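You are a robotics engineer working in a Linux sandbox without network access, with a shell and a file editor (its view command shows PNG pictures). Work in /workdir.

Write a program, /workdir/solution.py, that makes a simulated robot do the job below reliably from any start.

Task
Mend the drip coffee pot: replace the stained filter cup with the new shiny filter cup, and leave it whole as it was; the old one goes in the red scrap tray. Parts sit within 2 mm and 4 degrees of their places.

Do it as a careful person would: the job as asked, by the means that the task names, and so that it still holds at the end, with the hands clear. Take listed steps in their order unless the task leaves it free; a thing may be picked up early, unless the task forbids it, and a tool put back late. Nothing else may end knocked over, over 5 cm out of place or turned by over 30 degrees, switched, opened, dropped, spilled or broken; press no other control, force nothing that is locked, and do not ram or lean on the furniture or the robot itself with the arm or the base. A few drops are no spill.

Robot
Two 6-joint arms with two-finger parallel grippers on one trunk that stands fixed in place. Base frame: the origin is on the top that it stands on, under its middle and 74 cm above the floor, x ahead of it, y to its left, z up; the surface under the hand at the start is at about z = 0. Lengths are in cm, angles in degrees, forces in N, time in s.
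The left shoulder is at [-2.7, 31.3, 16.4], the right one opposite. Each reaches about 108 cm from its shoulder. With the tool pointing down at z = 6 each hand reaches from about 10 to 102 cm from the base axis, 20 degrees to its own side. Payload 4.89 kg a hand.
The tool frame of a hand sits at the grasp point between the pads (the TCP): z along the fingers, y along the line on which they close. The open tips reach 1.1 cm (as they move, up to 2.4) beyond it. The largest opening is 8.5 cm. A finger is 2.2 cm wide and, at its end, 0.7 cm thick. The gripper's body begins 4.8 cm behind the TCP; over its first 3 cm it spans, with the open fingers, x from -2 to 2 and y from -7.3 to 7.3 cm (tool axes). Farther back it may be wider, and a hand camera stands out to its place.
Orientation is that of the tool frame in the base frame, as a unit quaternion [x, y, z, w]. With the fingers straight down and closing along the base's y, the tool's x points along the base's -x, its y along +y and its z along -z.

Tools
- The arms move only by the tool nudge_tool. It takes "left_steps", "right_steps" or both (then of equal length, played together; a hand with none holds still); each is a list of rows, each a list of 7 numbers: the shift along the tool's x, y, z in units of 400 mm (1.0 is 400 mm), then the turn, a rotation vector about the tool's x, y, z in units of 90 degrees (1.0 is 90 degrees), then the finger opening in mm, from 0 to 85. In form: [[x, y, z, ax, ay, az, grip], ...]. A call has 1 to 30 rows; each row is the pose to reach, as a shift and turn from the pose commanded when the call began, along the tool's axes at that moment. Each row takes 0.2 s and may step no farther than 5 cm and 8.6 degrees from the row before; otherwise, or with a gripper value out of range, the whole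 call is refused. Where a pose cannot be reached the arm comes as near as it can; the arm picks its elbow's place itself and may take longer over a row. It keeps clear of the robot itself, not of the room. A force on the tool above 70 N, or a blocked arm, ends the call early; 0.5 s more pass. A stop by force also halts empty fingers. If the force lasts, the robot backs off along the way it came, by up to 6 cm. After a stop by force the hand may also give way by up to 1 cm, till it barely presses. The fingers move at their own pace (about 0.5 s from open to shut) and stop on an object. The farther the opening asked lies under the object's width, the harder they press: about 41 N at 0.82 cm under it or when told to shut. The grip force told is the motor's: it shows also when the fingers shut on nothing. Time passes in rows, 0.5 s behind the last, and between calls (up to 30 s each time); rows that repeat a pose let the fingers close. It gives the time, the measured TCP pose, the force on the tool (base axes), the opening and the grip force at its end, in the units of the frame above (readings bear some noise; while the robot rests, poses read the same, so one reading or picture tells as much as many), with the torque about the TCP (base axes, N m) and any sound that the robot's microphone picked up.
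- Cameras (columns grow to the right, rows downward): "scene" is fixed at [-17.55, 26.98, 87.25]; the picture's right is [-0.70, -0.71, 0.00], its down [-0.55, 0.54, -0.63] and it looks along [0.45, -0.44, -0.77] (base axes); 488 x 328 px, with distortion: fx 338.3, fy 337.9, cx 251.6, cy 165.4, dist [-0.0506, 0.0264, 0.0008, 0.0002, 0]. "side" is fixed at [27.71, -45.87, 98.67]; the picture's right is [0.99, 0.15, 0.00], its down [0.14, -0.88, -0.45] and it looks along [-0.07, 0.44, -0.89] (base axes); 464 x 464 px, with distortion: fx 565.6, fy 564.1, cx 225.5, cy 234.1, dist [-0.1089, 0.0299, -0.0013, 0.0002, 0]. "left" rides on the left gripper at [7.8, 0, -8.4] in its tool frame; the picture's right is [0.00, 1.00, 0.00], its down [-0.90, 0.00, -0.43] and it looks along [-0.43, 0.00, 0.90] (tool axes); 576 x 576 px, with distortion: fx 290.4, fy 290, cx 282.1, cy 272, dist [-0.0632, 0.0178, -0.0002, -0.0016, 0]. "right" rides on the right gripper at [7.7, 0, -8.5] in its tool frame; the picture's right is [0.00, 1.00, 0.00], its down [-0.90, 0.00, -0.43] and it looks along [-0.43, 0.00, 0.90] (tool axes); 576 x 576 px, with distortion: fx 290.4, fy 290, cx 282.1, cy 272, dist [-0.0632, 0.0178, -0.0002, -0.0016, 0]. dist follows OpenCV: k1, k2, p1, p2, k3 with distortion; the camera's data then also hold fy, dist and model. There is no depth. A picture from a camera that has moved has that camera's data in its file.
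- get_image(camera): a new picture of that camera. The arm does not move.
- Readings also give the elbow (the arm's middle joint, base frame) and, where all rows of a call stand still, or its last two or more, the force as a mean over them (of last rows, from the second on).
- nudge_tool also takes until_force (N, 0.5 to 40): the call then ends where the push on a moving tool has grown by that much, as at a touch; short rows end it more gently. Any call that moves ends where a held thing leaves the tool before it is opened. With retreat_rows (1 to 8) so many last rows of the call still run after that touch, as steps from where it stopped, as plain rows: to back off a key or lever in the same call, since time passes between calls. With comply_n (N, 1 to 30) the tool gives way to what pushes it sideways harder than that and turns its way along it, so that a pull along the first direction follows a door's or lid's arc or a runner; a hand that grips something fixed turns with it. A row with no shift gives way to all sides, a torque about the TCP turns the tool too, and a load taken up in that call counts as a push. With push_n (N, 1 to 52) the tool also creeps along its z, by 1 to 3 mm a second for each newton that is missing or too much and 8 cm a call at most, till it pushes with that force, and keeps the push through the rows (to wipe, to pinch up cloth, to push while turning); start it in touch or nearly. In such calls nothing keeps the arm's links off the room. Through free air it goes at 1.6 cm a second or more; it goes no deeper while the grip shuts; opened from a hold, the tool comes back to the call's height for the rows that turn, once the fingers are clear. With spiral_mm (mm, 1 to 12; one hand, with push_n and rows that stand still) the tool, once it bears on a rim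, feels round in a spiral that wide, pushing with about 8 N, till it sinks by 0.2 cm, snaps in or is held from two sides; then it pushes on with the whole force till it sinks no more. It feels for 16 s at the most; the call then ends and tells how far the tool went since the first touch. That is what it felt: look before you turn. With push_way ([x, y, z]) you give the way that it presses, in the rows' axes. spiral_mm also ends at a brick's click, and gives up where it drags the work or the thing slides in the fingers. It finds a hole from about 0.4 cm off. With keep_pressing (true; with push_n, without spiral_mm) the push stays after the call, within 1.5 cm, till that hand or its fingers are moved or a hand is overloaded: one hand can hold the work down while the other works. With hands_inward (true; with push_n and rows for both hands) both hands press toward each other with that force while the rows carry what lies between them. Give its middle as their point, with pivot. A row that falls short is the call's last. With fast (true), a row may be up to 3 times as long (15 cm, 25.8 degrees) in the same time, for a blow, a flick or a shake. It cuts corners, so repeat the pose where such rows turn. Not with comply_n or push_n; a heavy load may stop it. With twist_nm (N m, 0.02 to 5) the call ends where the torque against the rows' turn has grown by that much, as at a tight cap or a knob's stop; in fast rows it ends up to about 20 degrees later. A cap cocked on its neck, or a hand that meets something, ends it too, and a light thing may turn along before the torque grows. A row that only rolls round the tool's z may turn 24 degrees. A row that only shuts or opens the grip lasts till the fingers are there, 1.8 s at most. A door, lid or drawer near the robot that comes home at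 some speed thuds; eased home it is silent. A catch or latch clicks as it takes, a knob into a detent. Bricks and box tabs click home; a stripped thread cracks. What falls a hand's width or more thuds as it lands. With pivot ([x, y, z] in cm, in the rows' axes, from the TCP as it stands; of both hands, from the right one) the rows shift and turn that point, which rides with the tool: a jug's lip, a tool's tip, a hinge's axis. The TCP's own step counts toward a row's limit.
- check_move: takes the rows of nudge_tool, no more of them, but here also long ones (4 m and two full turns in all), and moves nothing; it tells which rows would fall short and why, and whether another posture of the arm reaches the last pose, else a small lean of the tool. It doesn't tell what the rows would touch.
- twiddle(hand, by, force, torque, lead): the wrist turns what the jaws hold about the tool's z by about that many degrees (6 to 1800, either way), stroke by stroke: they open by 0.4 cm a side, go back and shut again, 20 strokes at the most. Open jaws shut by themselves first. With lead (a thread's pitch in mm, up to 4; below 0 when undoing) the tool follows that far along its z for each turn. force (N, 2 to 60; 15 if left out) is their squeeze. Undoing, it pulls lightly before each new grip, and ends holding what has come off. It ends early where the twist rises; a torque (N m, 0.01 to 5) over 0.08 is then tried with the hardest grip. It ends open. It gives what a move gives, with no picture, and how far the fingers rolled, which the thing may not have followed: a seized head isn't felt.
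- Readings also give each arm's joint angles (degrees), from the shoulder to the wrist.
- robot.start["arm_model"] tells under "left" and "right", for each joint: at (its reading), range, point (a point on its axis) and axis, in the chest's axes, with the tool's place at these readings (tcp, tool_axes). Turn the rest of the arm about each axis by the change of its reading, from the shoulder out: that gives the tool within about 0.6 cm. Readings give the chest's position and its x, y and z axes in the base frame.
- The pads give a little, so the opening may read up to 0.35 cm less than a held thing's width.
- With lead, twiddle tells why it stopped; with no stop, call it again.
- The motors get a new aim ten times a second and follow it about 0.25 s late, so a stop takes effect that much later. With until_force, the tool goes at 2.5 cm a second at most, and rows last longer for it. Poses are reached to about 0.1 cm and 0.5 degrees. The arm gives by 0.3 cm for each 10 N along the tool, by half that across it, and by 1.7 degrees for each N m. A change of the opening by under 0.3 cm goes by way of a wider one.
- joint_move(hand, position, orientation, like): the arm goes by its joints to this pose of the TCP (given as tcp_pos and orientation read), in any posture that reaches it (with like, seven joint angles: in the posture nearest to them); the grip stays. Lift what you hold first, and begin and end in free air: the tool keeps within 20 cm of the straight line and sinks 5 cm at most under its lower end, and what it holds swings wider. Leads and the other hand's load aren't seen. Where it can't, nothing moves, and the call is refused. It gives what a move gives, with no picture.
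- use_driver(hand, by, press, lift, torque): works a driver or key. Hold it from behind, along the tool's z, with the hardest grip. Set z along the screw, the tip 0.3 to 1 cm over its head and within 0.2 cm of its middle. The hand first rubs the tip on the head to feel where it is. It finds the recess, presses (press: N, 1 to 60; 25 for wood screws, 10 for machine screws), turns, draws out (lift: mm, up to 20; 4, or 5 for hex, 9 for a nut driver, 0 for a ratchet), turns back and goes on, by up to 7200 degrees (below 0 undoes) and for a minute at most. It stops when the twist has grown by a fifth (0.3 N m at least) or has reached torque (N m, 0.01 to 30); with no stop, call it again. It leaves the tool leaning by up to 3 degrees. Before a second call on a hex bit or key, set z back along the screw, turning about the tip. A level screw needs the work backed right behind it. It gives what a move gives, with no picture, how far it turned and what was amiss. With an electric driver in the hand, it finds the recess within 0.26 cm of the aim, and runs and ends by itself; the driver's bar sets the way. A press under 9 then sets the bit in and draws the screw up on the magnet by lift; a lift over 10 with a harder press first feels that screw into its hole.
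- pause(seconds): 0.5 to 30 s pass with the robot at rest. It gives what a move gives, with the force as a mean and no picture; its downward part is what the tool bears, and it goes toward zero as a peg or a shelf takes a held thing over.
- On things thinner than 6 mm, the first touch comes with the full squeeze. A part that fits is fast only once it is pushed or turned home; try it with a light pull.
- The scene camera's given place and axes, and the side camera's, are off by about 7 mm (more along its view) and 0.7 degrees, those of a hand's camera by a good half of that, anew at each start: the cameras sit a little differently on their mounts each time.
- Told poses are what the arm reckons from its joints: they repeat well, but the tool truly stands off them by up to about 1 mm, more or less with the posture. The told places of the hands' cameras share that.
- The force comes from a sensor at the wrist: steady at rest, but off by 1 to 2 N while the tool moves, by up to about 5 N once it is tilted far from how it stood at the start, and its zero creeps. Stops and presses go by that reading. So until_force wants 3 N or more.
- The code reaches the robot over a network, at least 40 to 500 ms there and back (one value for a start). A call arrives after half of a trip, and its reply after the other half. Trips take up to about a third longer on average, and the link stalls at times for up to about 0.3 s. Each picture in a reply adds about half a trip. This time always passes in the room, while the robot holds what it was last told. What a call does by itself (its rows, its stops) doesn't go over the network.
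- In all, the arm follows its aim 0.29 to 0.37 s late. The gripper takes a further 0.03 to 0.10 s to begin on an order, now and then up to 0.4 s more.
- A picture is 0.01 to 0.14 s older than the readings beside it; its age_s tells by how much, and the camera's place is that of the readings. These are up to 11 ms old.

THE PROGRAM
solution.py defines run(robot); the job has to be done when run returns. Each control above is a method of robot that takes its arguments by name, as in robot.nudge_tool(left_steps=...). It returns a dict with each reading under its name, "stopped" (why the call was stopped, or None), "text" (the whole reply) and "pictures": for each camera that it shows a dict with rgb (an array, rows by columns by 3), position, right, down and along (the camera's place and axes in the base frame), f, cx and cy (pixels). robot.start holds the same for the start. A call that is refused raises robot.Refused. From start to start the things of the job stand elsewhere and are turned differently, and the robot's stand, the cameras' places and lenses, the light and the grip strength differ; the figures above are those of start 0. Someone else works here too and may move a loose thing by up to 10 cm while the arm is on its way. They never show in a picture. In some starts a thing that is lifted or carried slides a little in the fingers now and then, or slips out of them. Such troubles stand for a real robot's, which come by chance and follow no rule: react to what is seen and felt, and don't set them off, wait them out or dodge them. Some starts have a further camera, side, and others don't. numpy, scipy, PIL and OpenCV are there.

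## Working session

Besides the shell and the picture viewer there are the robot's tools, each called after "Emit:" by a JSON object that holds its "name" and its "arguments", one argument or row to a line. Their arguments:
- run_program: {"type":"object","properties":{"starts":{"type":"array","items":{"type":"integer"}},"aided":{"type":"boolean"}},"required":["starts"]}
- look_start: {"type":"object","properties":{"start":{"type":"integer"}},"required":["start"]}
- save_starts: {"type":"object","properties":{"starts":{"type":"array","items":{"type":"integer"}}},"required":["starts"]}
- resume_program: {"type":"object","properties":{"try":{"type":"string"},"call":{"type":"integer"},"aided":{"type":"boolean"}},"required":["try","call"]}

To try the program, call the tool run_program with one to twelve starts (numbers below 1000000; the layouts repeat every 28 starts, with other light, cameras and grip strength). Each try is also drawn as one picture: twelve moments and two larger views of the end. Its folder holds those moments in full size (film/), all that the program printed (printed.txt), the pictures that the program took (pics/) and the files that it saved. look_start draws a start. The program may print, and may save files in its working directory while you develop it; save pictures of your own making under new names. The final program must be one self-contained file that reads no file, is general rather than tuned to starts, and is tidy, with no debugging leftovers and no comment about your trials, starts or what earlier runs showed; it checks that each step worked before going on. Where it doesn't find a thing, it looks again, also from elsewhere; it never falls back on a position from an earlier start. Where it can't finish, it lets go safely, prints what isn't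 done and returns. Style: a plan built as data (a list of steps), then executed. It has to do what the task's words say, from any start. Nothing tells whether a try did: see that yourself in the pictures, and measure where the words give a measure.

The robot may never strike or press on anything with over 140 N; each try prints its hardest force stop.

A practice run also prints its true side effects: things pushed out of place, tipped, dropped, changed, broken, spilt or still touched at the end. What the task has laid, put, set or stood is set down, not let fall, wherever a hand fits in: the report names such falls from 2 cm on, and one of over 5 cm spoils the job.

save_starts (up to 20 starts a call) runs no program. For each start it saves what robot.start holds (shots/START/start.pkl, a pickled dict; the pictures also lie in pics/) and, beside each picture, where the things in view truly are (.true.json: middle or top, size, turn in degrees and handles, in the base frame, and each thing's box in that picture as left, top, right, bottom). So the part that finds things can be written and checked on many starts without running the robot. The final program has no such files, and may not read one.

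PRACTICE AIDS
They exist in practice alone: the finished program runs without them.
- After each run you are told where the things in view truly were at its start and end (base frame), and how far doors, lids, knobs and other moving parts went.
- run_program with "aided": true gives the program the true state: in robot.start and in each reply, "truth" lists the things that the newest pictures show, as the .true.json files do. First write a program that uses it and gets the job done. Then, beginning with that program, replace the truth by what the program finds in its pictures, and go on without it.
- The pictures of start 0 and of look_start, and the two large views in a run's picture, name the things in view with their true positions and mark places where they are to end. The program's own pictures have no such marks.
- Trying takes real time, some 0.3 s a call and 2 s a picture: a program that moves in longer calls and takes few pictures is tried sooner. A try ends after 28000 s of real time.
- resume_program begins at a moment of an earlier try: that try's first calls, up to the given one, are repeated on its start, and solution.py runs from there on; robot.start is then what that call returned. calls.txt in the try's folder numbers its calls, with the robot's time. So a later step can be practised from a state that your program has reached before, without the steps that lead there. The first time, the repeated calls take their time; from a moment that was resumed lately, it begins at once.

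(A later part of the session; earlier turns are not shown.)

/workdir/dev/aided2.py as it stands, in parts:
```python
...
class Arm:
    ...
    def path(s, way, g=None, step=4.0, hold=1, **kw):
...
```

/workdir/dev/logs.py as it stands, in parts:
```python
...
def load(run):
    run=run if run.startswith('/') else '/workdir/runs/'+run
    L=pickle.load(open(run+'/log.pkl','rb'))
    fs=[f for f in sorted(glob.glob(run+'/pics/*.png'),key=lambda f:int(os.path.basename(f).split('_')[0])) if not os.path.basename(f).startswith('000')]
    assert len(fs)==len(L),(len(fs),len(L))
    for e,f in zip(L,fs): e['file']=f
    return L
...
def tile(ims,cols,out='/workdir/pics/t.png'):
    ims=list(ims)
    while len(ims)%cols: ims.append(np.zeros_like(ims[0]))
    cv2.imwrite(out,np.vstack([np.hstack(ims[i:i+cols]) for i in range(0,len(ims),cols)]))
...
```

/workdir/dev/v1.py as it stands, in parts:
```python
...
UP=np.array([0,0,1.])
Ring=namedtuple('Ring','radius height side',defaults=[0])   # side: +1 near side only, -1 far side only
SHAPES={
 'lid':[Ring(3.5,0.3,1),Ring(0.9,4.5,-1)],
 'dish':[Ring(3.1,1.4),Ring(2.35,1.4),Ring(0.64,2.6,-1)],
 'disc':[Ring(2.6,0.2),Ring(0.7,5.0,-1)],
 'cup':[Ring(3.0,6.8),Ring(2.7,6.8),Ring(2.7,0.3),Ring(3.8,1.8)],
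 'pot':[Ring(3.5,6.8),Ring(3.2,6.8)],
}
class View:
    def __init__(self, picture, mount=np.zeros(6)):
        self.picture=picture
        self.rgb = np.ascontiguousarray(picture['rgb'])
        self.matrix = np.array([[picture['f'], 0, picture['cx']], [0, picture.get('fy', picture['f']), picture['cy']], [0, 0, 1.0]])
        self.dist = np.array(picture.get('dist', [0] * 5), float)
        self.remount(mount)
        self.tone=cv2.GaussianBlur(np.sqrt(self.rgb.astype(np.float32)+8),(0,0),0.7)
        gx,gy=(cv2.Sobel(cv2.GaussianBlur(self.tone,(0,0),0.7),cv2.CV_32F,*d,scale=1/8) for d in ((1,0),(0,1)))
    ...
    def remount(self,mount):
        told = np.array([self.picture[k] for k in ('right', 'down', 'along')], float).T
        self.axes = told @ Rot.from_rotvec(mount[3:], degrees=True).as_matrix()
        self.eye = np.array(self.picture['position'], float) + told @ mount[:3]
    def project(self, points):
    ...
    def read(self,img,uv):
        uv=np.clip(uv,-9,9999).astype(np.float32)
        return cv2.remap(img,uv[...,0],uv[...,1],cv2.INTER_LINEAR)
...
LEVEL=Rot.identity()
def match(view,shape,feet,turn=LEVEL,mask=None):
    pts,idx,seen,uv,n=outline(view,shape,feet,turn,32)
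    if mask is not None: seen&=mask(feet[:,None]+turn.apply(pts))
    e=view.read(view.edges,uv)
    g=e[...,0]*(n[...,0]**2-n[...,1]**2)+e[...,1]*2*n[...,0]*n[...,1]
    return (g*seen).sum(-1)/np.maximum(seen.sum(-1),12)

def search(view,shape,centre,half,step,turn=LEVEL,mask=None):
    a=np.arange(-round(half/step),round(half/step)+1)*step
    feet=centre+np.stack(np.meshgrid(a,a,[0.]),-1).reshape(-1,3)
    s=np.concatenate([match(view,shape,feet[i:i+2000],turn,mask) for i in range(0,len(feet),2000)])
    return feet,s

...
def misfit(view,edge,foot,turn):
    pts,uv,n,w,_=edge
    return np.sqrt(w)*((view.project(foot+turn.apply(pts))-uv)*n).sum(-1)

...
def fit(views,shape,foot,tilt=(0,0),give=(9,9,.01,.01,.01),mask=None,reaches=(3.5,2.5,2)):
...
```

```bash
cd /workdir; cat > dev/geo.py <<'E'
import sys,pickle,json,time; sys.path.insert(0,'dev')
from v1 import *; from logs import *
import v1
np.set_printoptions(precision=3,suppress=True,linewidth=200)
N={'lid':'drip pot lid','dish':'water spreader dish','disc':'coffee press disc','old':'stained filter cup','new':'shiny filter cup','pot':'drip pot'}
SH=lambda k:'cup' if k in('old','new') else k
def targets(L):
    done=False
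    for e in L:
        tag=e['tag']; k=tag.split('_')[-1]
        if tag in('over','cal'): yield e,'lid'; yield e,'new'
        elif tag.startswith(('nadir','hover')):
            if tag=='hover_disc' and not done: yield e,'old'; continue
            if k=='old': done=True
            yield e,k
        elif tag.startswith('carry') and done and k!='old': yield e,{'new':'pot','disc':'new','dish':'new','lid':'dish'}[k]
D=[]
for s in (1,2,3,4,6,7,8,9,10,11):
    O=[]
    for e,k in targets(load(f'013_start{s}')):
        T={t['name']:t for t in e['truth']}; t=T.get(N[k])
        if t is None or t['tilt']>0: continue
        v=View(pic(e)); f=np.r_[t['centre'][:2],t['foot_top_z'][0]]; sh=SHAPES[SH(k)]
        feet,sc=search(v,sh,f,1.2,0.12); x,q,ed=fit([v],sh,feet[sc.argmax()])
        del v.tone,v.edges,v.rgb; v.picture={a:b for a,b in v.picture.items() if a!='rgb'}
        O.append((v,k,f,x,ed[0],e['tag'],sc.max(),q))
    D.append(O); print(s,'min score',sorted([(round(o[6],2),o[5],o[1]) for o in O])[:4])
pickle.dump(D,open('/tmp/D.pkl','wb'))
# alternate: per-start mount + per-view place, then ring parameters
geo={k:np.array([[r.radius,r.height] for r in s]) for k,s in SHAPES.items()}
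def res(v,k,foot,ed,g):
    pts,uv,n,w,idx=ed; d=pts.copy(); d[:,2]=0; d/=np.linalg.norm(d,axis=1,keepdims=True)
    P=foot+d*g[idx,0][:,None]+g[idx,1][:,None]*UP
    r=np.sqrt(w)*((v.project(P)-uv)*n).sum(-1); return np.sign(r)*0.5*np.sqrt(np.log1p((r/0.5)**2))
M=[np.zeros(6) for O in D]; X=[[o[3][:3].copy() for o in O] for O in D]
for it in range(4):
    for i,O in enumerate(D):
        def f(x):
            out=[]
            for j,o in enumerate(O):
                o[0].remount(x[:6]); d=x[6+2*j:8+2*j]
                out+=[res(o[0],o[1],o[2]+np.r_[d,0],o[4],geo[SH(o[1])])*0.4,d/0.05]
            return np.concatenate(out+[x[:6]/0.4])
        from scipy.sparse import lil_matrix
        sizes=[len(o[4][0])+2 for o in O]; S=lil_matrix((sum(sizes)+6,6+2*len(O))); S[:,:6]=1; a=0
        for j,n in enumerate(sizes): S[a:a+n,6+2*j:8+2*j]=1; a+=n
        x0=np.r_[M[i],np.concatenate([X[i][j][:2]-o[2][:2] for j,o in enumerate(O)])]
        x=least_squares(f,x0,jac_sparsity=S,max_nfev=25).x; M[i]=x[:6]
        for j,o in enumerate(O): X[i][j]=o[2]+np.r_[x[6+2*j:8+2*j],0]; o[0].remount(M[i])
        if it==3: print(i,M[i],'rms place',np.sqrt((x[6:]**2).mean()))
    for k in geo:
        g0=np.array([[r.radius,r.height] for r in SHAPES[k]])
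        def f(g): return np.concatenate([res(o[0],o[1],X[i][j],o[4],g.reshape(-1,2)) for i,O in enumerate(D) for j,o in enumerate(O) if SH(o[1])==k]+[(g-g0.ravel())/0.3])
        geo[k]=least_squares(f,geo[k].ravel()).x.reshape(-1,2)
for k in geo: print(k,geo[k].tolist())
pickle.dump(M,open('/tmp/M.pkl','wb'))
E
time python dev/geo.py; python - <<'E'
import pickle; print(pickle.load(open('/workdir/shots/3/start.pkl','rb'))['arm_model']['right']['range'])
E
```

```text
1 min score [(np.float64(0.45), 'hover_dish', 'dish'), (np.float64(0.6), 'hover_disc', 'old'), (np.float64(0.68), 'nadir_disc', 'disc'), (np.float64(0.72), 'cal', 'lid')]
2 min score [(np.float64(0.42), 'hover_disc', 'old'), (np.float64(0.54), 'nadir_old', 'old'), (np.float64(0.55), 'hover_lid', 'lid'), (np.float64(0.57), 'cal', 'lid')]
3 min score [(np.float64(0.51), 'hover_disc', 'old'), (np.float64(0.54), 'hover_dish', 'dish'), (np.float64(0.55), 'hover_dish', 'dish'), (np.float64(0.55), 'nadir_old', 'old')]
4 min score [(np.float64(0.49), 'hover_disc', 'old'), (np.float64(0.59), 'hover_dish', 'dish'), (np.float64(0.6), 'hover_new', 'new'), (np.float64(0.6), 'nadir_old', 'old')]
6 min score [(np.float64(0.43), 'hover_dish', 'dish'), (np.float64(0.62), 'hover_disc', 'old'), (np.float64(0.62), 'nadir_disc', 'disc'), (np.float64(0.65), 'hover_new', 'new')]
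7 min score [(np.float64(0.56), 'hover_disc', 'old'), (np.float64(0.7), 'nadir_disc', 'disc'), (np.float64(0.71), 'cal', 'lid'), (np.float64(0.74), 'nadir_old', 'old')]
8 min score [(np.float64(0.45), 'hover_disc', 'old'), (np.float64(0.48), 'nadir_old', 'old'), (np.float64(0.58), 'hover_old', 'old'), (np.float64(0.6), 'hover_lid', 'lid')]
9 min score [(np.float64(0.42), 'hover_disc', 'old'), (np.float64(0.47), 'hover_dish', 'dish'), (np.float64(0.53), 'hover_old', 'old'), (np.float64(0.54), 'cal', 'lid')]
10 min score [(np.float64(0.41), 'hover_dish', 'dish'), (np.float64(0.55), 'hover_disc', 'old'), (np.float64(0.59), 'hover_new', 'new'), (np.float64(0.62), 'nadir_disc', 'disc')]
11 min score [(np.float64(0.57), 'hover_disc', 'old'), (np.float64(0.67), 'nadir_disc', 'disc'), (np.float64(0.72), 'nadir_old', 'old'), (np.float64(0.73), 'hover_lid', 'lid')]
0 [-0.275  0.139  0.077 -0.257  0.175  0.25 ] rms place 0.029610829185734672
1 [-0.035 -0.275 -0.743  0.097 -0.103 -0.057] rms place 0.03010246679548708
2 [-0.261 -0.272  0.373  0.081  0.163 -0.339] rms place 0.026642888348264317
3 [ 0.158 -0.142  0.564 -0.306  0.504  0.01 ] rms place 0.027354749125225886
4 [-0.284  0.104  0.399 -0.206  0.025 -0.133] rms place 0.02782172820875422
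5 [-0.041 -0.048 -0.161  0.178 -0.078  0.188] rms place 0.024480240095546904
6 [-0.135  0.152 -0.317 -0.212  0.615  0.488] rms place 0.01579026375645051
7 [ 0.335 -0.201 -0.851  0.029  0.036 -0.043] rms place 0.02978480107477686
8 [-0.219 -0.136  0.34   0.043 -0.199  0.332] rms place 0.029803885566614872
9 [ 0.174  0.025  0.126  0.036 -0.055  0.28 ] rms place 0.031066575096334443
lid [[3.4996986488093884, 0.3272826231503751], [0.8769958533656892, 4.360970039581447]]
dish [[3.1064623261748503, 1.403329881207431], [2.4213222410207442, 1.4028741378730936], [0.6369564113946489, 2.5352521059671678]]
disc [[2.6289254059501403, 0.29120397993590164], [0.6912593450430097, 4.79087081075319]]
cup [[3.0068291746470357, 6.80158631992464], [2.682710774470044, 6.811088477226705], [2.673103368460176, 0.4341715574257587], [3.8123024080026204, 1.8201737472509438]]
pot [[3.5209237856724207, 6.852719592973992], [3.2756733558846274, 6.653422310017232]]
[[-170.0, 170.0], [-95.0, 112.0], [0.0, 0.0], [2.0, 164.0], [-66.0, 273.0], [-170.0, 170.0], [-175.0, 175.0]]
real	0m41.147s
user	0m43.319s
sys	0m1.669s
```

```bash
cd /workdir; python - <<'E'
s=open('dev/v1.py').read()
a=s.index("SHAPES={"); b=s.index("class View")
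s=s[:a]+"""SHAPES={
 'lid':[Ring(3.5,0.33,1),Ring(0.88,4.36,-1)],
 'dish':[Ring(3.105,1.4),Ring(2.42,1.4),Ring(0.637,2.54,-1)],
 'disc':[Ring(2.63,0.29),Ring(0.69,4.8,-1)],
 'cup':[Ring(3.005,6.8),Ring(2.685,6.8),Ring(2.675,0.43),Ring(3.81,1.82)],
 'pot':[Ring(3.52,6.85),Ring(3.275,6.65)],
}
"""+s[b:]
s+='''
def soft(r): return np.sign(r)*0.5*np.sqrt(np.log1p((r/0.5)**2))
def calibrate(groups):
    """groups: (foot, [(view, edges)])"""
    def f(x):
        out=[x[:6]/0.4]
        for i,(foot,obs) in enumerate(groups):
            d=x[6+3*i:9+3*i]; out.append([d[2]/0.03])
            for v,e in obs:
                v.remount(x[:6]); out.append(0.4*soft(misfit(v,e,foot+d,LEVEL)))
        return np.concatenate(out)
    def g(x):
        out=[x[:6]/0.4]
        for i,(foot,obs) in enumerate(groups):
            d=x[6+3*i:9+3*i]; out.append([d[2]/0.03])
            for v,e in obs:
                v.remount(x[:6]); out.append(0.2*misfit(v,e,foot+d,LEVEL))
        return np.concatenate(out)
    x=least_squares(g,np.zeros(6+3*len(groups))).x
    return least_squares(f,x).x
def clear_of_fingers(view,p,R,opening):
    eye=R.inv().apply(view.eye-p); M=R.as_matrix()
    def mask(P):
        q=(P-p)@M; s=eye-q
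        ok=np.ones(q.shape[:-1],bool)
        for face in (1.25,-1.25):
            c=q+s*((face-q[...,0])/s[...,0])[...,None]
            ok&=(q[...,0]>face)|(c[...,2]>2.55)|((np.abs(c[...,1])<opening/2-0.15)&(c[...,2]>-3.5))
        return ok
    return mask
'''
open('dev/v1.py','w').write(s)
E
cat > dev/cal.py <<'E'
import sys,pickle,json,time; sys.path.insert(0,'dev')
from v1 import *; from logs import *
np.set_printoptions(precision=2,suppress=True,linewidth=200)
N={'lid':'drip pot lid','dish':'water spreader dish','disc':'coffee press disc','old':'stained filter cup','new':'shiny filter cup','pot':'drip pot'}
SH=lambda k:'cup' if k in('old','new') else k
GR={'lid':5.3,'dish':3.8,'disc':5.9,'old':5.5,'new':5.5}
D=pickle.load(open('/tmp/D.pkl','rb')); M=pickle.load(open('/tmp/M.pkl','rb'))
H={}; ims=[]
for s,O,m in zip((1,2,3,4,6,7,8,9,10,11),D,M):
    g=[(O[0+j][2],[(o[0],o[4]) for o in O[:9] if o[1]==k]) for j,k in enumerate(('lid','new'))]
    x=calibrate(g); E=[]
    for o in O[8:]:
        o[0].remount(x[:6]); r=least_squares(lambda d:soft(misfit(o[0],o[4],o[2]+np.r_[d,0],LEVEL)),[0,0]).x; E.append(r)
    E=np.array(E); print(s,'dmount',x[:6]-m,'err mean',E.mean(0),'sd',E.std(0),'max',np.abs(E).max(0))
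    for e in load(f'013_start{s}'):
        tag=e['tag']; k=tag.split('_')[-1]
        if not tag.startswith(('carry','above')): continue
        t={t['name']:t for t in e['truth']}.get(N[k])
        if t is None: continue
        v=View(pic(e),x[:6]); R=Rot.from_quat(e['q']); f=np.r_[t['centre'][:2],t['foot_top_z'][0]]; sh=SHAPES[SH(k)]
        mask=clear_of_fingers(v,e['p'],R,e['opening'])
        g0=e['p']+R.apply([0,0,GR[k]])
        feet=g0+np.arange(-1.5,0.4,0.08)[:,None]*UP; sc=match(v,sh,feet,LEVEL,mask)
        y,q,ed=fit([v],sh,feet[sc.argmax()],give=(1,1,1,.01,.01),mask=mask)
        H.setdefault(k,[]).append(np.r_[y[:3]-f,sc.max(),q])
        if s in(2,6) and tag[0]=='c':
            im=v.rgb[:,:,::-1].copy(); im=((im/255.)**0.6*255).astype(np.uint8); im=cv2.resize(im[220:440,178:398],None,fx=1.8,fy=1.8,interpolation=cv2.INTER_CUBIC)
            for (a,b),w in zip(ed[0][1],ed[0][3]): cv2.circle(im,(round((a-178+.5)*1.8),round((b-220+.5)*1.8)),1,(0,255,0) if w>.5 else (0,0,255),-1)
            ims.append(im)
for k,h in H.items(): h=np.array(h); print(k,len(h),'mean',h.mean(0),'sd',h.std(0),'max',np.abs(h[:,:3]).max(0),'min',h[:,3:].min(0))
tile(ims[3:8]+ims[11:16],5)
E
python dev/cal.py
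```

```text
1 dmount [-0.01  0.11 -0.03  0.11  0.05 -0.04] err mean [0.05 0.  ] sd [0.05 0.04] max [0.14 0.16]
2 dmount [-0.   -0.06 -0.01 -0.03  0.01  0.17] err mean [-0.08  0.02] sd [0.07 0.04] max [0.34 0.09]
3 dmount [ 0.01  0.07 -0.09  0.1  -0.1   0.16] err mean [ 0.   -0.03] sd [0.05 0.09] max [0.13 0.24]
4 dmount [ 0.02  0.1  -0.09  0.12 -0.04  0.06] err mean [0.06 0.01] sd [0.08 0.11] max [0.23 0.39]
6 dmount [-0.01  0.07 -0.08  0.04 -0.03  0.07] err mean [ 0.03 -0.01] sd [0.05 0.05] max [0.21 0.11]
7 dmount [ 0.01  0.12 -0.04  0.13  0.01  0.01] err mean [0.06 0.  ] sd [0.04 0.05] max [0.14 0.11]
8 dmount [ 0.03  0.03  0.04  0.05 -0.08  0.04] err mean [0.04 0.01] sd [0.12 0.04] max [0.38 0.07]
9 dmount [ 0.09 -0.05  0.12 -0.06 -0.05  0.12] err mean [0.01 0.1 ] sd [0.08 0.05] max [0.22 0.18]
10 dmount [ 0.05  0.08 -0.06  0.13  0.1  -0.24] err mean [-0.01  0.09] sd [0.09 0.06] max [0.35 0.21]
11 dmount [ 0.04  0.11 -0.06  0.1   0.09 -0.19] err mean [0.07 0.06] sd [0.05 0.04] max [0.23 0.14]
lid 36 mean [-0.    0.03  0.11  0.69  0.66] sd [0.05 0.05 0.14 0.08 0.06] max [0.1  0.13 0.29] min [0.39 0.55]
dish 36 mean [0.   0.03 0.08 0.64 0.67] sd [0.05 0.05 0.15 0.18 0.15] max [0.12 0.14 0.28] min [0.15 0.22]
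disc 36 mean [0.   0.02 0.15 0.78 0.82] sd [0.06 0.05 0.16 0.09 0.08] max [0.15 0.13 0.48] min [0.6  0.54]
old 20 mean [0.04 0.02 0.08 0.7  0.76] sd [0.05 0.04 0.11 0.06 0.04] max [0.12 0.09 0.25] min [0.54 0.69]
new 18 mean [0.05 0.01 0.08 0.7  0.77] sd [0.05 0.05 0.12 0.07 0.05] max [0.14 0.13 0.23] min [0.58 0.69]
```

View /workdir/pics/t.png

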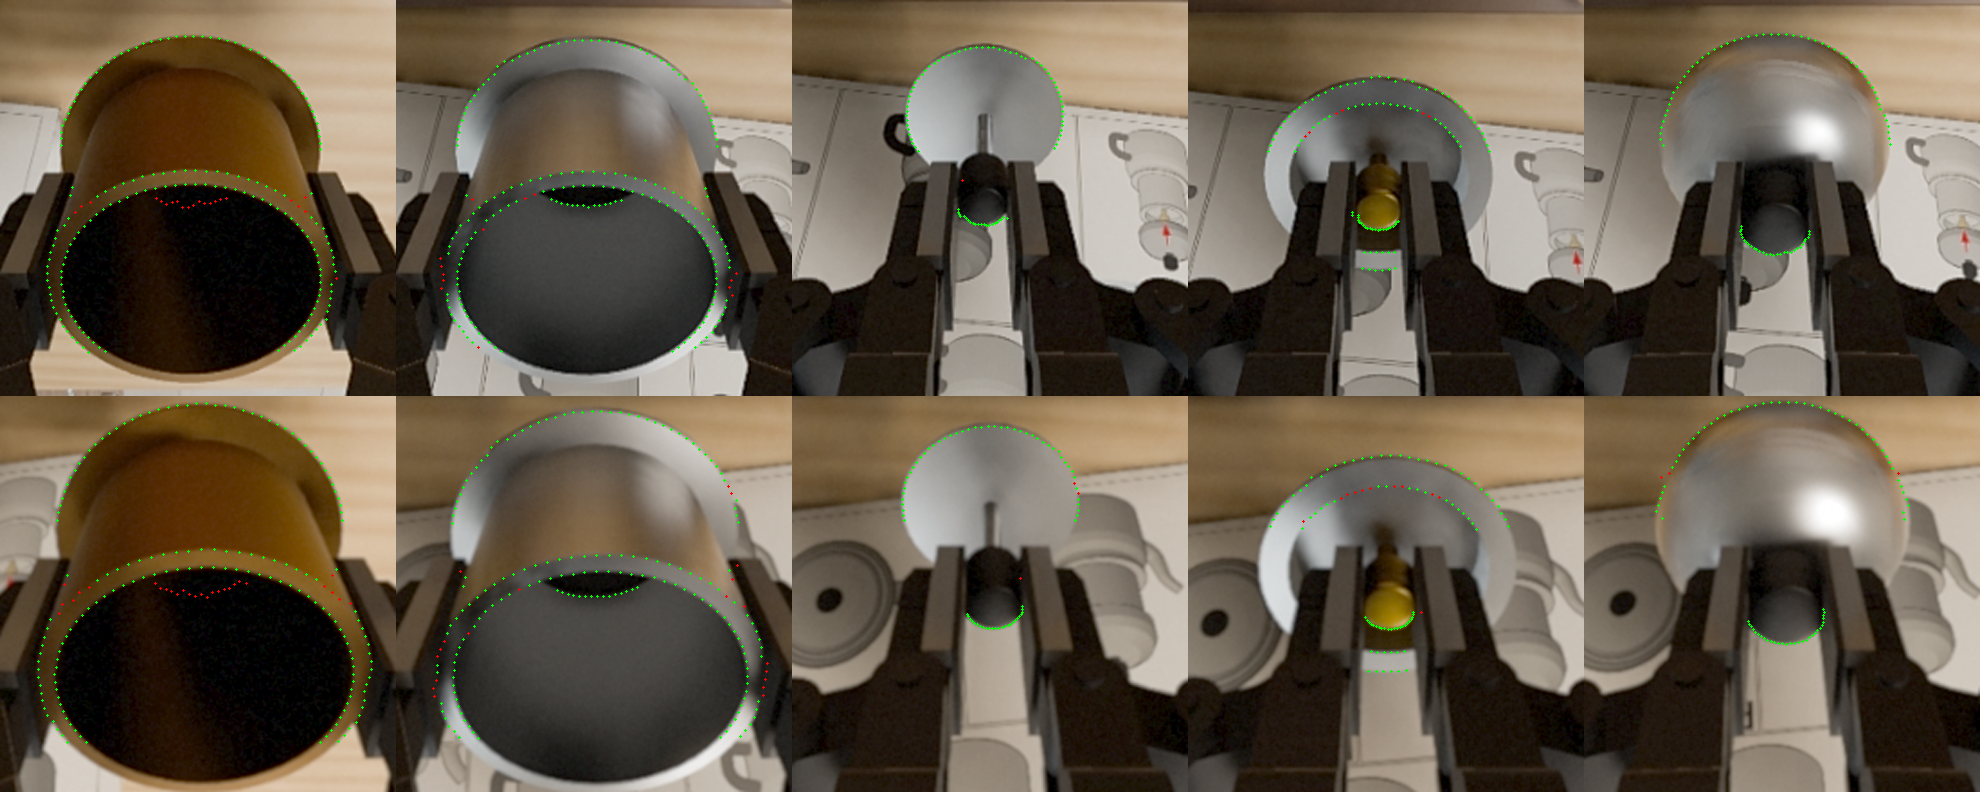

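```bash
cd /workdir; cat > /tmp/t.py <<'E'
import sys,pickle,re; sys.path.insert(0,'dev')
from v1 import *; from logs import *
np.set_printoptions(precision=3,suppress=True,linewidth=200)
for s in (1,3,6):
    L=load(f'013_start{s}'); A=[];W=[];C=[]
    st=pickle.load(open(f'shots/{s}/start.pkl','rb')); side=L[0]['side']; c0=st['pictures'][side]
    for e in L:
        c=e['cam']; Rc=Rot.from_matrix(np.array([c[k] for k in('right','down','along')]).T); R=Rot.from_quat(e['q'])
        A.append(R.inv().apply(np.array(c['position'])-e['p'])); W.append((R.inv()*Rc)); C.append(np.array(c['position'])-e['p'])
    Wm=Rot.concatenate(W).mean(); d=np.array([(w*Wm.inv()).as_rotvec(degrees=True) for w in W])
    print(s,'cam in tool',np.mean(A,0),'sd',np.std(A,0),'rot sd',d.std(0))
    R0=Rot.from_quat(st[side+'_orientation']); print('  start',R0.inv().apply(np.array(c0['position'])-st[side+'_tcp_pos']), ((R0.inv()*Rot.from_matrix(np.array([c0[k] for k in('right','down','along')]).T))*Wm.inv()).as_rotvec(degrees=True))
    # tool tilt by camera vs by reading
    tc=np.array([(Rot.from_matrix(np.array([e['cam'][k] for k in('right','down','along')]).T)*Wm.inv()).apply([0,0,1])[:2] for e in L])*57.3
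    tr=np.array([Rot.from_quat(e['q']).apply([0,0,1])[:2] for e in L])*57.3
    print('  tilt sd by camera',tc.std(0),'by reading',tr.std(0))
print(L[5]['cam']); print(L[5]['p'],L[5]['q'])
E
python /tmp/t.py
```

```text
1 cam in tool [ 7.612  0.01  -8.504] sd [0.028 0.027 0.014] rot sd [0.039 0.041 0.041]
  start [ 7.603  0.012 -8.495] [ 0.067  0.073 -0.002]
  tilt sd by camera [0.157 0.162] by reading [0.162 0.179]
3 cam in tool [ 7.672  0.043 -8.395] sd [0.023 0.02  0.018] rot sd [0.047 0.044 0.048]
  start [ 7.677  0.035 -8.415] [-0.017 -0.047 -0.071]
  tilt sd by camera [0.185 0.15 ] by reading [0.199 0.162]
6 cam in tool [ 7.64   0.017 -8.492] sd [0.025 0.025 0.016] rot sd [0.04  0.051 0.043]
  start [ 7.61   0.028 -8.47 ] [-0.005 -0.061 -0.   ]
  tilt sd by camera [0.196 0.181] by reading [0.213 0.194]
{'position': array([ 15.88, -11.47,  30.66]), 'right': array([ 0.   ,  1.   , -0.002]), 'down': array([0.902, 0.001, 0.431]), 'along': array([ 0.431, -0.002, -0.902]), 'f': 290.4, 'cx': 282.1, 'cy': 272.0, 'fy': 290.0, 'dist': array([-0.063,  0.018, -0.   , -0.002,  0.   ]), 'model': 'radial', 'age_s': 0.083}
[ 23.51 -11.51  22.18] [ 0.     1.    -0.001 -0.001]
```

```bash
cd /workdir; cat > /tmp/t.py <<'E'
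import re,numpy as np
np.set_printoptions(precision=3,suppress=True,linewidth=200)
A=[];B=[];S=[]
for s in (1,2,3,4,6,7,8,9,10,11):
    prev=None;stop=False;pp=None
    for l in open(f'runs/013_start{s}/printed.txt'):
        if l.startswith('STOPPED'): stop=True; prev=None; continue
        m=re.search(r'move \w+ t=\S+ \[(.*?)\] err \[(.*?)\] (\S+)',l)
        if not m: continue
        p=np.array(m[1].split(),float); e=np.array(m[2].split(),float)
        if stop or np.abs(e).max()>0.3: stop=False; prev=None; pp=p; continue
        if pp is not None: S.append((np.linalg.norm(p-pp),*e,float(m[3])))
        if prev is not None and np.linalg.norm(p-pp)>0.5 and big: A.append(prev);B.append(e)
        big=pp is not None and np.linalg.norm(p-pp)>0.5
        prev=e; pp=p
A,B,S=map(np.array,(A,B,S))
print(len(A),A.std(0),[np.corrcoef(A[:,i],B[:,i])[0,1].round(2) for i in range(3)])
for a,b in((0,.05),(.05,.3),(.3,1.5),(1.5,5),(5,99)):
    m=(S[:,0]>=a)&(S[:,0]<b); print(a,b,m.sum(),S[m,1:4].std(0),S[m,4].mean())
E
python /tmp/t.py
```

```text
578 [0.046 0.04  0.047] [np.float64(-0.21), np.float64(-0.31), np.float64(-0.38)]
0 0.05 97 [0.033 0.031 0.035] 0.3030927835051546
0.05 0.3 67 [0.032 0.032 0.026] 0.31343283582089554
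0.3 1.5 131 [0.025 0.032 0.025] 0.349618320610687
1.5 5 171 [0.039 0.034 0.05 ] 0.3362573099415205
5 99 453 [0.049 0.043 0.049] 0.2991169977924944
```

```bash
cd /workdir; cat > /tmp/t.py <<'E'
import sys,pickle,re; sys.path.insert(0,'dev')
from v1 import *; from logs import *
M=dict(zip((1,2,3,4,6,7,8,9,10,11),pickle.load(open('/tmp/M.pkl','rb'))))
ims=[]
for s in (1,2,3,6,10):
    L=load(f'013_start{s}')
    for e in [L[4],[e for e in L if e['tag']=='hover_dish'][0],[e for e in L if e['tag']=='nadir_new'][0]]:
        T={t['name']:t for t in e['truth']}; f=np.r_[T['drip pot']['centre'][:2],0.8]
        v=View(pic(e),M[s]); c=v.project(f+3*UP).astype(int)
        im=((v.rgb[:,:,::-1]/255.)**0.6*255).astype(np.uint8)
        im=cv2.resize(cv2.getRectSubPix(im,(150,150),(float(c[0]),float(c[1]))),None,fx=2.4,fy=2.4,interpolation=cv2.INTER_CUBIC); ims.append(im)
tile(ims[0::3]+ims[1::3]+ims[2::3],5)
E
python /tmp/t.py
```

```text
(no output)
```

View /workdir/pics/t.png

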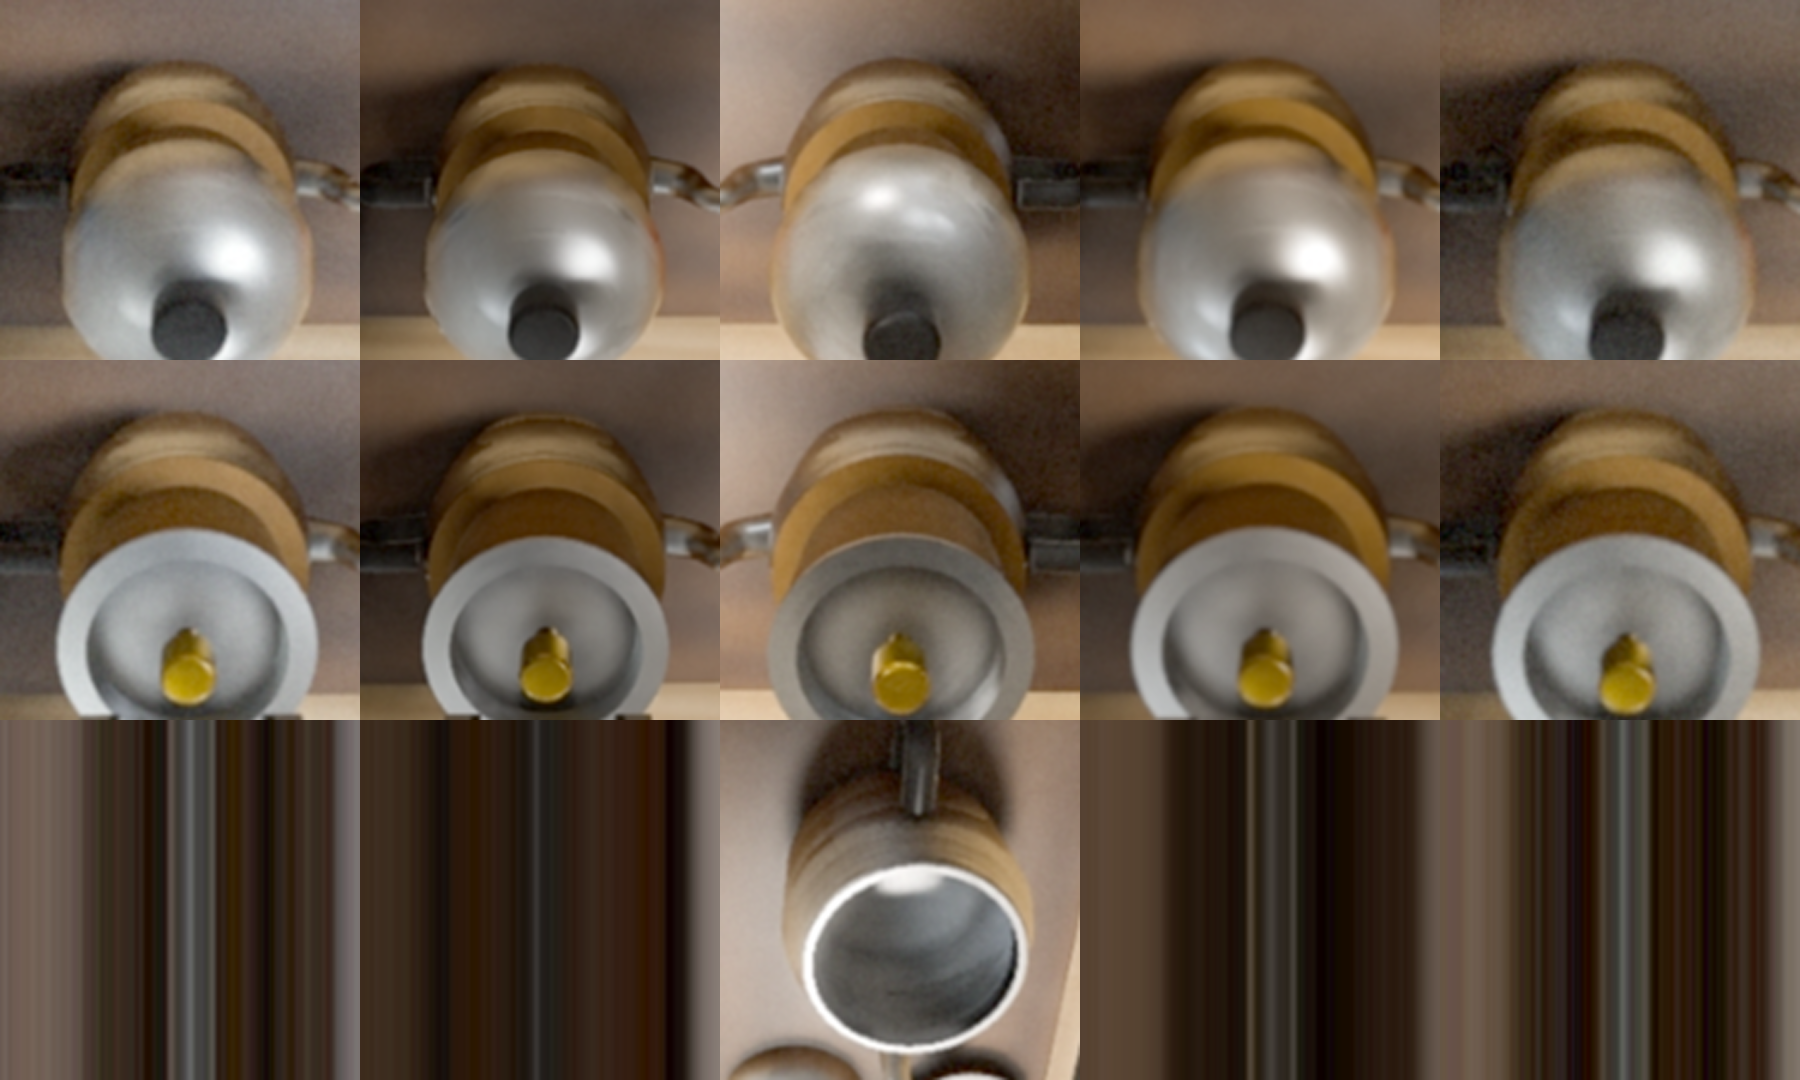

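```bash
cd /workdir; cat dev/v1.py
```

```text
import math
from collections import namedtuple
import cv2
import numpy as np
from scipy.optimize import least_squares
from scipy.spatial.transform import Rotation as Rot
UP=np.array([0,0,1.])
Ring=namedtuple('Ring','radius height side',defaults=[0])   # side: +1 near side only, -1 far side only
SHAPES={
 'lid':[Ring(3.5,0.33,1),Ring(0.88,4.36,-1)],
 'dish':[Ring(3.105,1.4),Ring(2.42,1.4),Ring(0.637,2.54,-1)],
 'disc':[Ring(2.63,0.29),Ring(0.69,4.8,-1)],
 'cup':[Ring(3.005,6.8),Ring(2.685,6.8),Ring(2.675,0.43),Ring(3.81,1.82)],
 'pot':[Ring(3.52,6.85),Ring(3.275,6.65)],
}
class View:
    def __init__(self, picture, mount=np.zeros(6)):
        self.picture=picture
        self.rgb = np.ascontiguousarray(picture['rgb'])
        self.matrix = np.array([[picture['f'], 0, picture['cx']], [0, picture.get('fy', picture['f']), picture['cy']], [0, 0, 1.0]])
        self.dist = np.array(picture.get('dist', [0] * 5), float)
        self.remount(mount)
        self.tone=cv2.GaussianBlur(np.sqrt(self.rgb.astype(np.float32)+8),(0,0),0.7)
        gx,gy=(cv2.Sobel(cv2.GaussianBlur(self.tone,(0,0),0.7),cv2.CV_32F,*d,scale=1/8) for d in ((1,0),(0,1)))
        t=np.dstack([(gx*gx-gy*gy).mean(2),(2*gx*gy).mean(2),(gx*gx+gy*gy).mean(2)])
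        self.edges=t[...,:2]/(t[...,2:]+0.12**2)
    def remount(self,mount):
        told = np.array([self.picture[k] for k in ('right', 'down', 'along')], float).T
        self.axes = told @ Rot.from_rotvec(mount[3:], degrees=True).as_matrix()
        self.eye = np.array(self.picture['position'], float) + told @ mount[:3]
    def project(self, points):
        c = (points - self.eye) @ self.axes
        depth = np.maximum(c[..., 2], 1e-3)
        x, y = c[..., 0] / depth, c[..., 1] / depth
        r2 = np.minimum(x * x + y * y, 4.0)
        k1, k2, p1, p2, k3 = self.dist
        s = 1 + r2 * (k1 + r2 * (k2 + r2 * k3))
        u = x * s + 2 * p1 * x * y + p2 * (r2 + 2 * x * x)
        v = y * s + p1 * (r2 + 2 * y * y) + 2 * p2 * x * y
        return np.stack([u * self.matrix[0, 0] + self.matrix[0, 2], v * self.matrix[1, 1] + self.matrix[1, 2]], -1)
    def ground(self,pixels,z):
        n=cv2.undistortPoints(np.array(pixels,float).reshape(-1,1,2),self.matrix,self.dist).reshape(-1,2)
        d=np.c_[n,np.ones(len(n))]@self.axes.T
        return self.eye+d*((z-self.eye[2])/d[:,2])[:,None]
    def read(self,img,uv):
        uv=np.clip(uv,-9,9999).astype(np.float32)
        return cv2.remap(img,uv[...,0],uv[...,1],cv2.INTER_LINEAR)
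    def plan(self,c,z,half,res,img=None):
        a=np.arange(-round(half/res),round(half/res)+1)*res
        X,Y=np.meshgrid(c[0]+a,c[1]+a,indexing='ij')
        P=np.stack([X,Y,np.full_like(X,z)],-1)
        return self.read(self.rgb if img is None else img,self.project(P)),P

def ring_points(shape,count):
    """Points round each ring in the part's frame, their outward directions and the ring that each belongs to."""
    pts,out,idx=[],[],[]
    for i,r in enumerate(shape):
        n=int(count*(0.5+r.radius/6))
        a=(np.arange(n)+0.5)*2*np.pi/n; d=np.c_[np.cos(a),np.sin(a),0*a]
        pts.append(r.radius*d+r.height*UP); out.append(d); idx+= [i]*n
    return np.vstack(pts),np.vstack(out),np.array(idx)

def in_sight(shape,pts,out,idx,eye):
    """Which ring points the part itself leaves in sight from eye (..., 3), given in the part's frame."""
    sight=eye[...,None,:]-pts
    radius,_,side=np.array(shape)[idx].T
    facing=(sight*out).sum(-1)/sight[...,2]
    seen=(side==0)|((side>0)&(facing>-0.3))|((side<0)&(facing<0.02))
    for ring in shape:
        rise=ring.height-pts[:,2]
        across=np.linalg.norm((pts+sight*(rise/sight[...,2])[...,None])[...,:2],axis=-1)
        seen&=(rise<=0.01)|np.where(ring.radius>=radius,across<ring.radius-0.2,across>ring.radius+0.2)
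    return seen

def outline(view,shape,foot,turn,count):
    pts,out,idx=ring_points(shape,count)
    R=turn.as_matrix()
    seen=in_sight(shape,pts,out,idx,(view.eye-foot)@R)
    P=foot[...,None,:]+pts@R.T
    uv=view.project(P)
    t=view.project(P+0.01*np.cross(UP,out)@R.T)-uv
    n=np.stack([t[...,1],-t[...,0]],-1); n/=np.linalg.norm(n,axis=-1,keepdims=True)+1e-9
    return pts,idx,seen,uv,n

LEVEL=Rot.identity()
def match(view,shape,feet,turn=LEVEL,mask=None):
    pts,idx,seen,uv,n=outline(view,shape,feet,turn,32)
    if mask is not None: seen&=mask(feet[:,None]+turn.apply(pts))
    e=view.read(view.edges,uv)
    g=e[...,0]*(n[...,0]**2-n[...,1]**2)+e[...,1]*2*n[...,0]*n[...,1]
    return (g*seen).sum(-1)/np.maximum(seen.sum(-1),12)

def search(view,shape,centre,half,step,turn=LEVEL,mask=None):
    a=np.arange(-round(half/step),round(half/step)+1)*step
    feet=centre+np.stack(np.meshgrid(a,a,[0.]),-1).reshape(-1,3)
    s=np.concatenate([match(view,shape,feet[i:i+2000],turn,mask) for i in range(0,len(feet),2000)])
    return feet,s

def trace(view,shape,foot,turn,reach,mask=None):
    """The picture's edge nearest to each ring point in sight: (part points, pixels, normals, weights, ring)."""
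    pts,idx,seen,uv,n=outline(view,shape,foot,turn,96)
    if mask is not None: seen&=mask(foot+turn.apply(pts))
    h,w=view.rgb.shape[:2]
    seen&=(uv>reach+3).all(-1)&(uv<np.array([w,h])-reach-4).all(-1)
    pts,idx,uv,n=pts[seen],idx[seen],uv[seen],n[seen]
    if not len(pts): return pts,uv,n,np.zeros(0),idx
    s=np.arange(-reach-1,reach+1.01,0.25)
    t=np.stack([-n[:,1],n[:,0]],-1)
    prof=sum(view.read(view.tone,(uv+k*t)[:,None]+s[:,None]*n[:,None]) for k in (-1,0,1))/3
    prof=prof**2
    g=np.sqrt(((prof[:,4:]-prof[:,:-4])**2).mean(-1)); s=s[2:-2]
    rel=g/(2*np.sqrt(prof[:,2:-2].mean(-1)))
    peak=(g[:,1:-1]>=g[:,:-2])&(g[:,1:-1]>g[:,2:])
    strength=rel[:,1:-1]**2/(rel[:,1:-1]**2+0.2**2)
    sc=peak*strength*np.exp(-0.5*(s[1:-1]/(0.7*reach))**2)
    k=sc.argmax(1); r=np.arange(len(k))
    a,b,c=g[r,k],g[r,k+1],g[r,k+2]
    off=s[k+1]+0.25*np.clip(0.5*(a-c)/np.minimum(a-2*b+c,-1e-6),-1,1)
    return pts,uv+off[:,None]*n,n,strength[r,k]*peak[r,k],idx

def misfit(view,edge,foot,turn):
    pts,uv,n,w,_=edge
    return np.sqrt(w)*((view.project(foot+turn.apply(pts))-uv)*n).sum(-1)

def tilted(t): return Rot.from_rotvec([t[0],t[1],0],degrees=True)
def fit(views,shape,foot,tilt=(0,0),give=(9,9,.01,.01,.01),mask=None,reaches=(3.5,2.5,2)):
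    x0=np.r_[foot,tilt]; x=x0.copy()
    for reach in reaches:
        edges=[trace(v,shape,x[:3],tilted(x[3:]),reach,mask) for v in views]
        def f(x):
            r=np.concatenate([misfit(v,e,x[:3],tilted(x[3:])) for v,e in zip(views,edges)])
            return np.r_[np.sign(r)*0.5*np.sqrt(np.log1p((r/0.5)**2)),(x-x0)/give]
        x=least_squares(f,x,x_scale=[.1,.1,.1,1,1],max_nfev=15).x
    good=[]
    for v,e in zip(views,edges):
        good.append(e[3]*(np.abs(misfit(v,e,x[:3],tilted(x[3:])))<0.9*np.sqrt(e[3])))
    return x,float(np.concatenate(good).sum()/max(20,len(np.concatenate(good)))),edges

def soft(r): return np.sign(r)*0.5*np.sqrt(np.log1p((r/0.5)**2))
def calibrate(groups):
    """groups: (foot, [(view, edges)])"""
    def f(x):
        out=[x[:6]/0.4]
        for i,(foot,obs) in enumerate(groups):
            d=x[6+3*i:9+3*i]; out.append([d[2]/0.03])
            for v,e in obs:
                v.remount(x[:6]); out.append(0.4*soft(misfit(v,e,foot+d,LEVEL)))
        return np.concatenate(out)
    def g(x):
        out=[x[:6]/0.4]
        for i,(foot,obs) in enumerate(groups):
            d=x[6+3*i:9+3*i]; out.append([d[2]/0.03])
            for v,e in obs:
                v.remount(x[:6]); out.append(0.2*misfit(v,e,foot+d,LEVEL))
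        return np.concatenate(out)
    x=least_squares(g,np.zeros(6+3*len(groups))).x
    return least_squares(f,x).x
def clear_of_fingers(view,p,R,opening):
    eye=R.inv().apply(view.eye-p); M=R.as_matrix()
    def mask(P):
        q=(P-p)@M; s=eye-q
        ok=np.ones(q.shape[:-1],bool)
        for face in (1.25,-1.25):
            c=q+s*((face-q[...,0])/s[...,0])[...,None]
            ok&=(q[...,0]>face)|(c[...,2]>2.55)|((np.abs(c[...,1])<opening/2-0.15)&(c[...,2]>-3.5))
        return ok
    return mask
```

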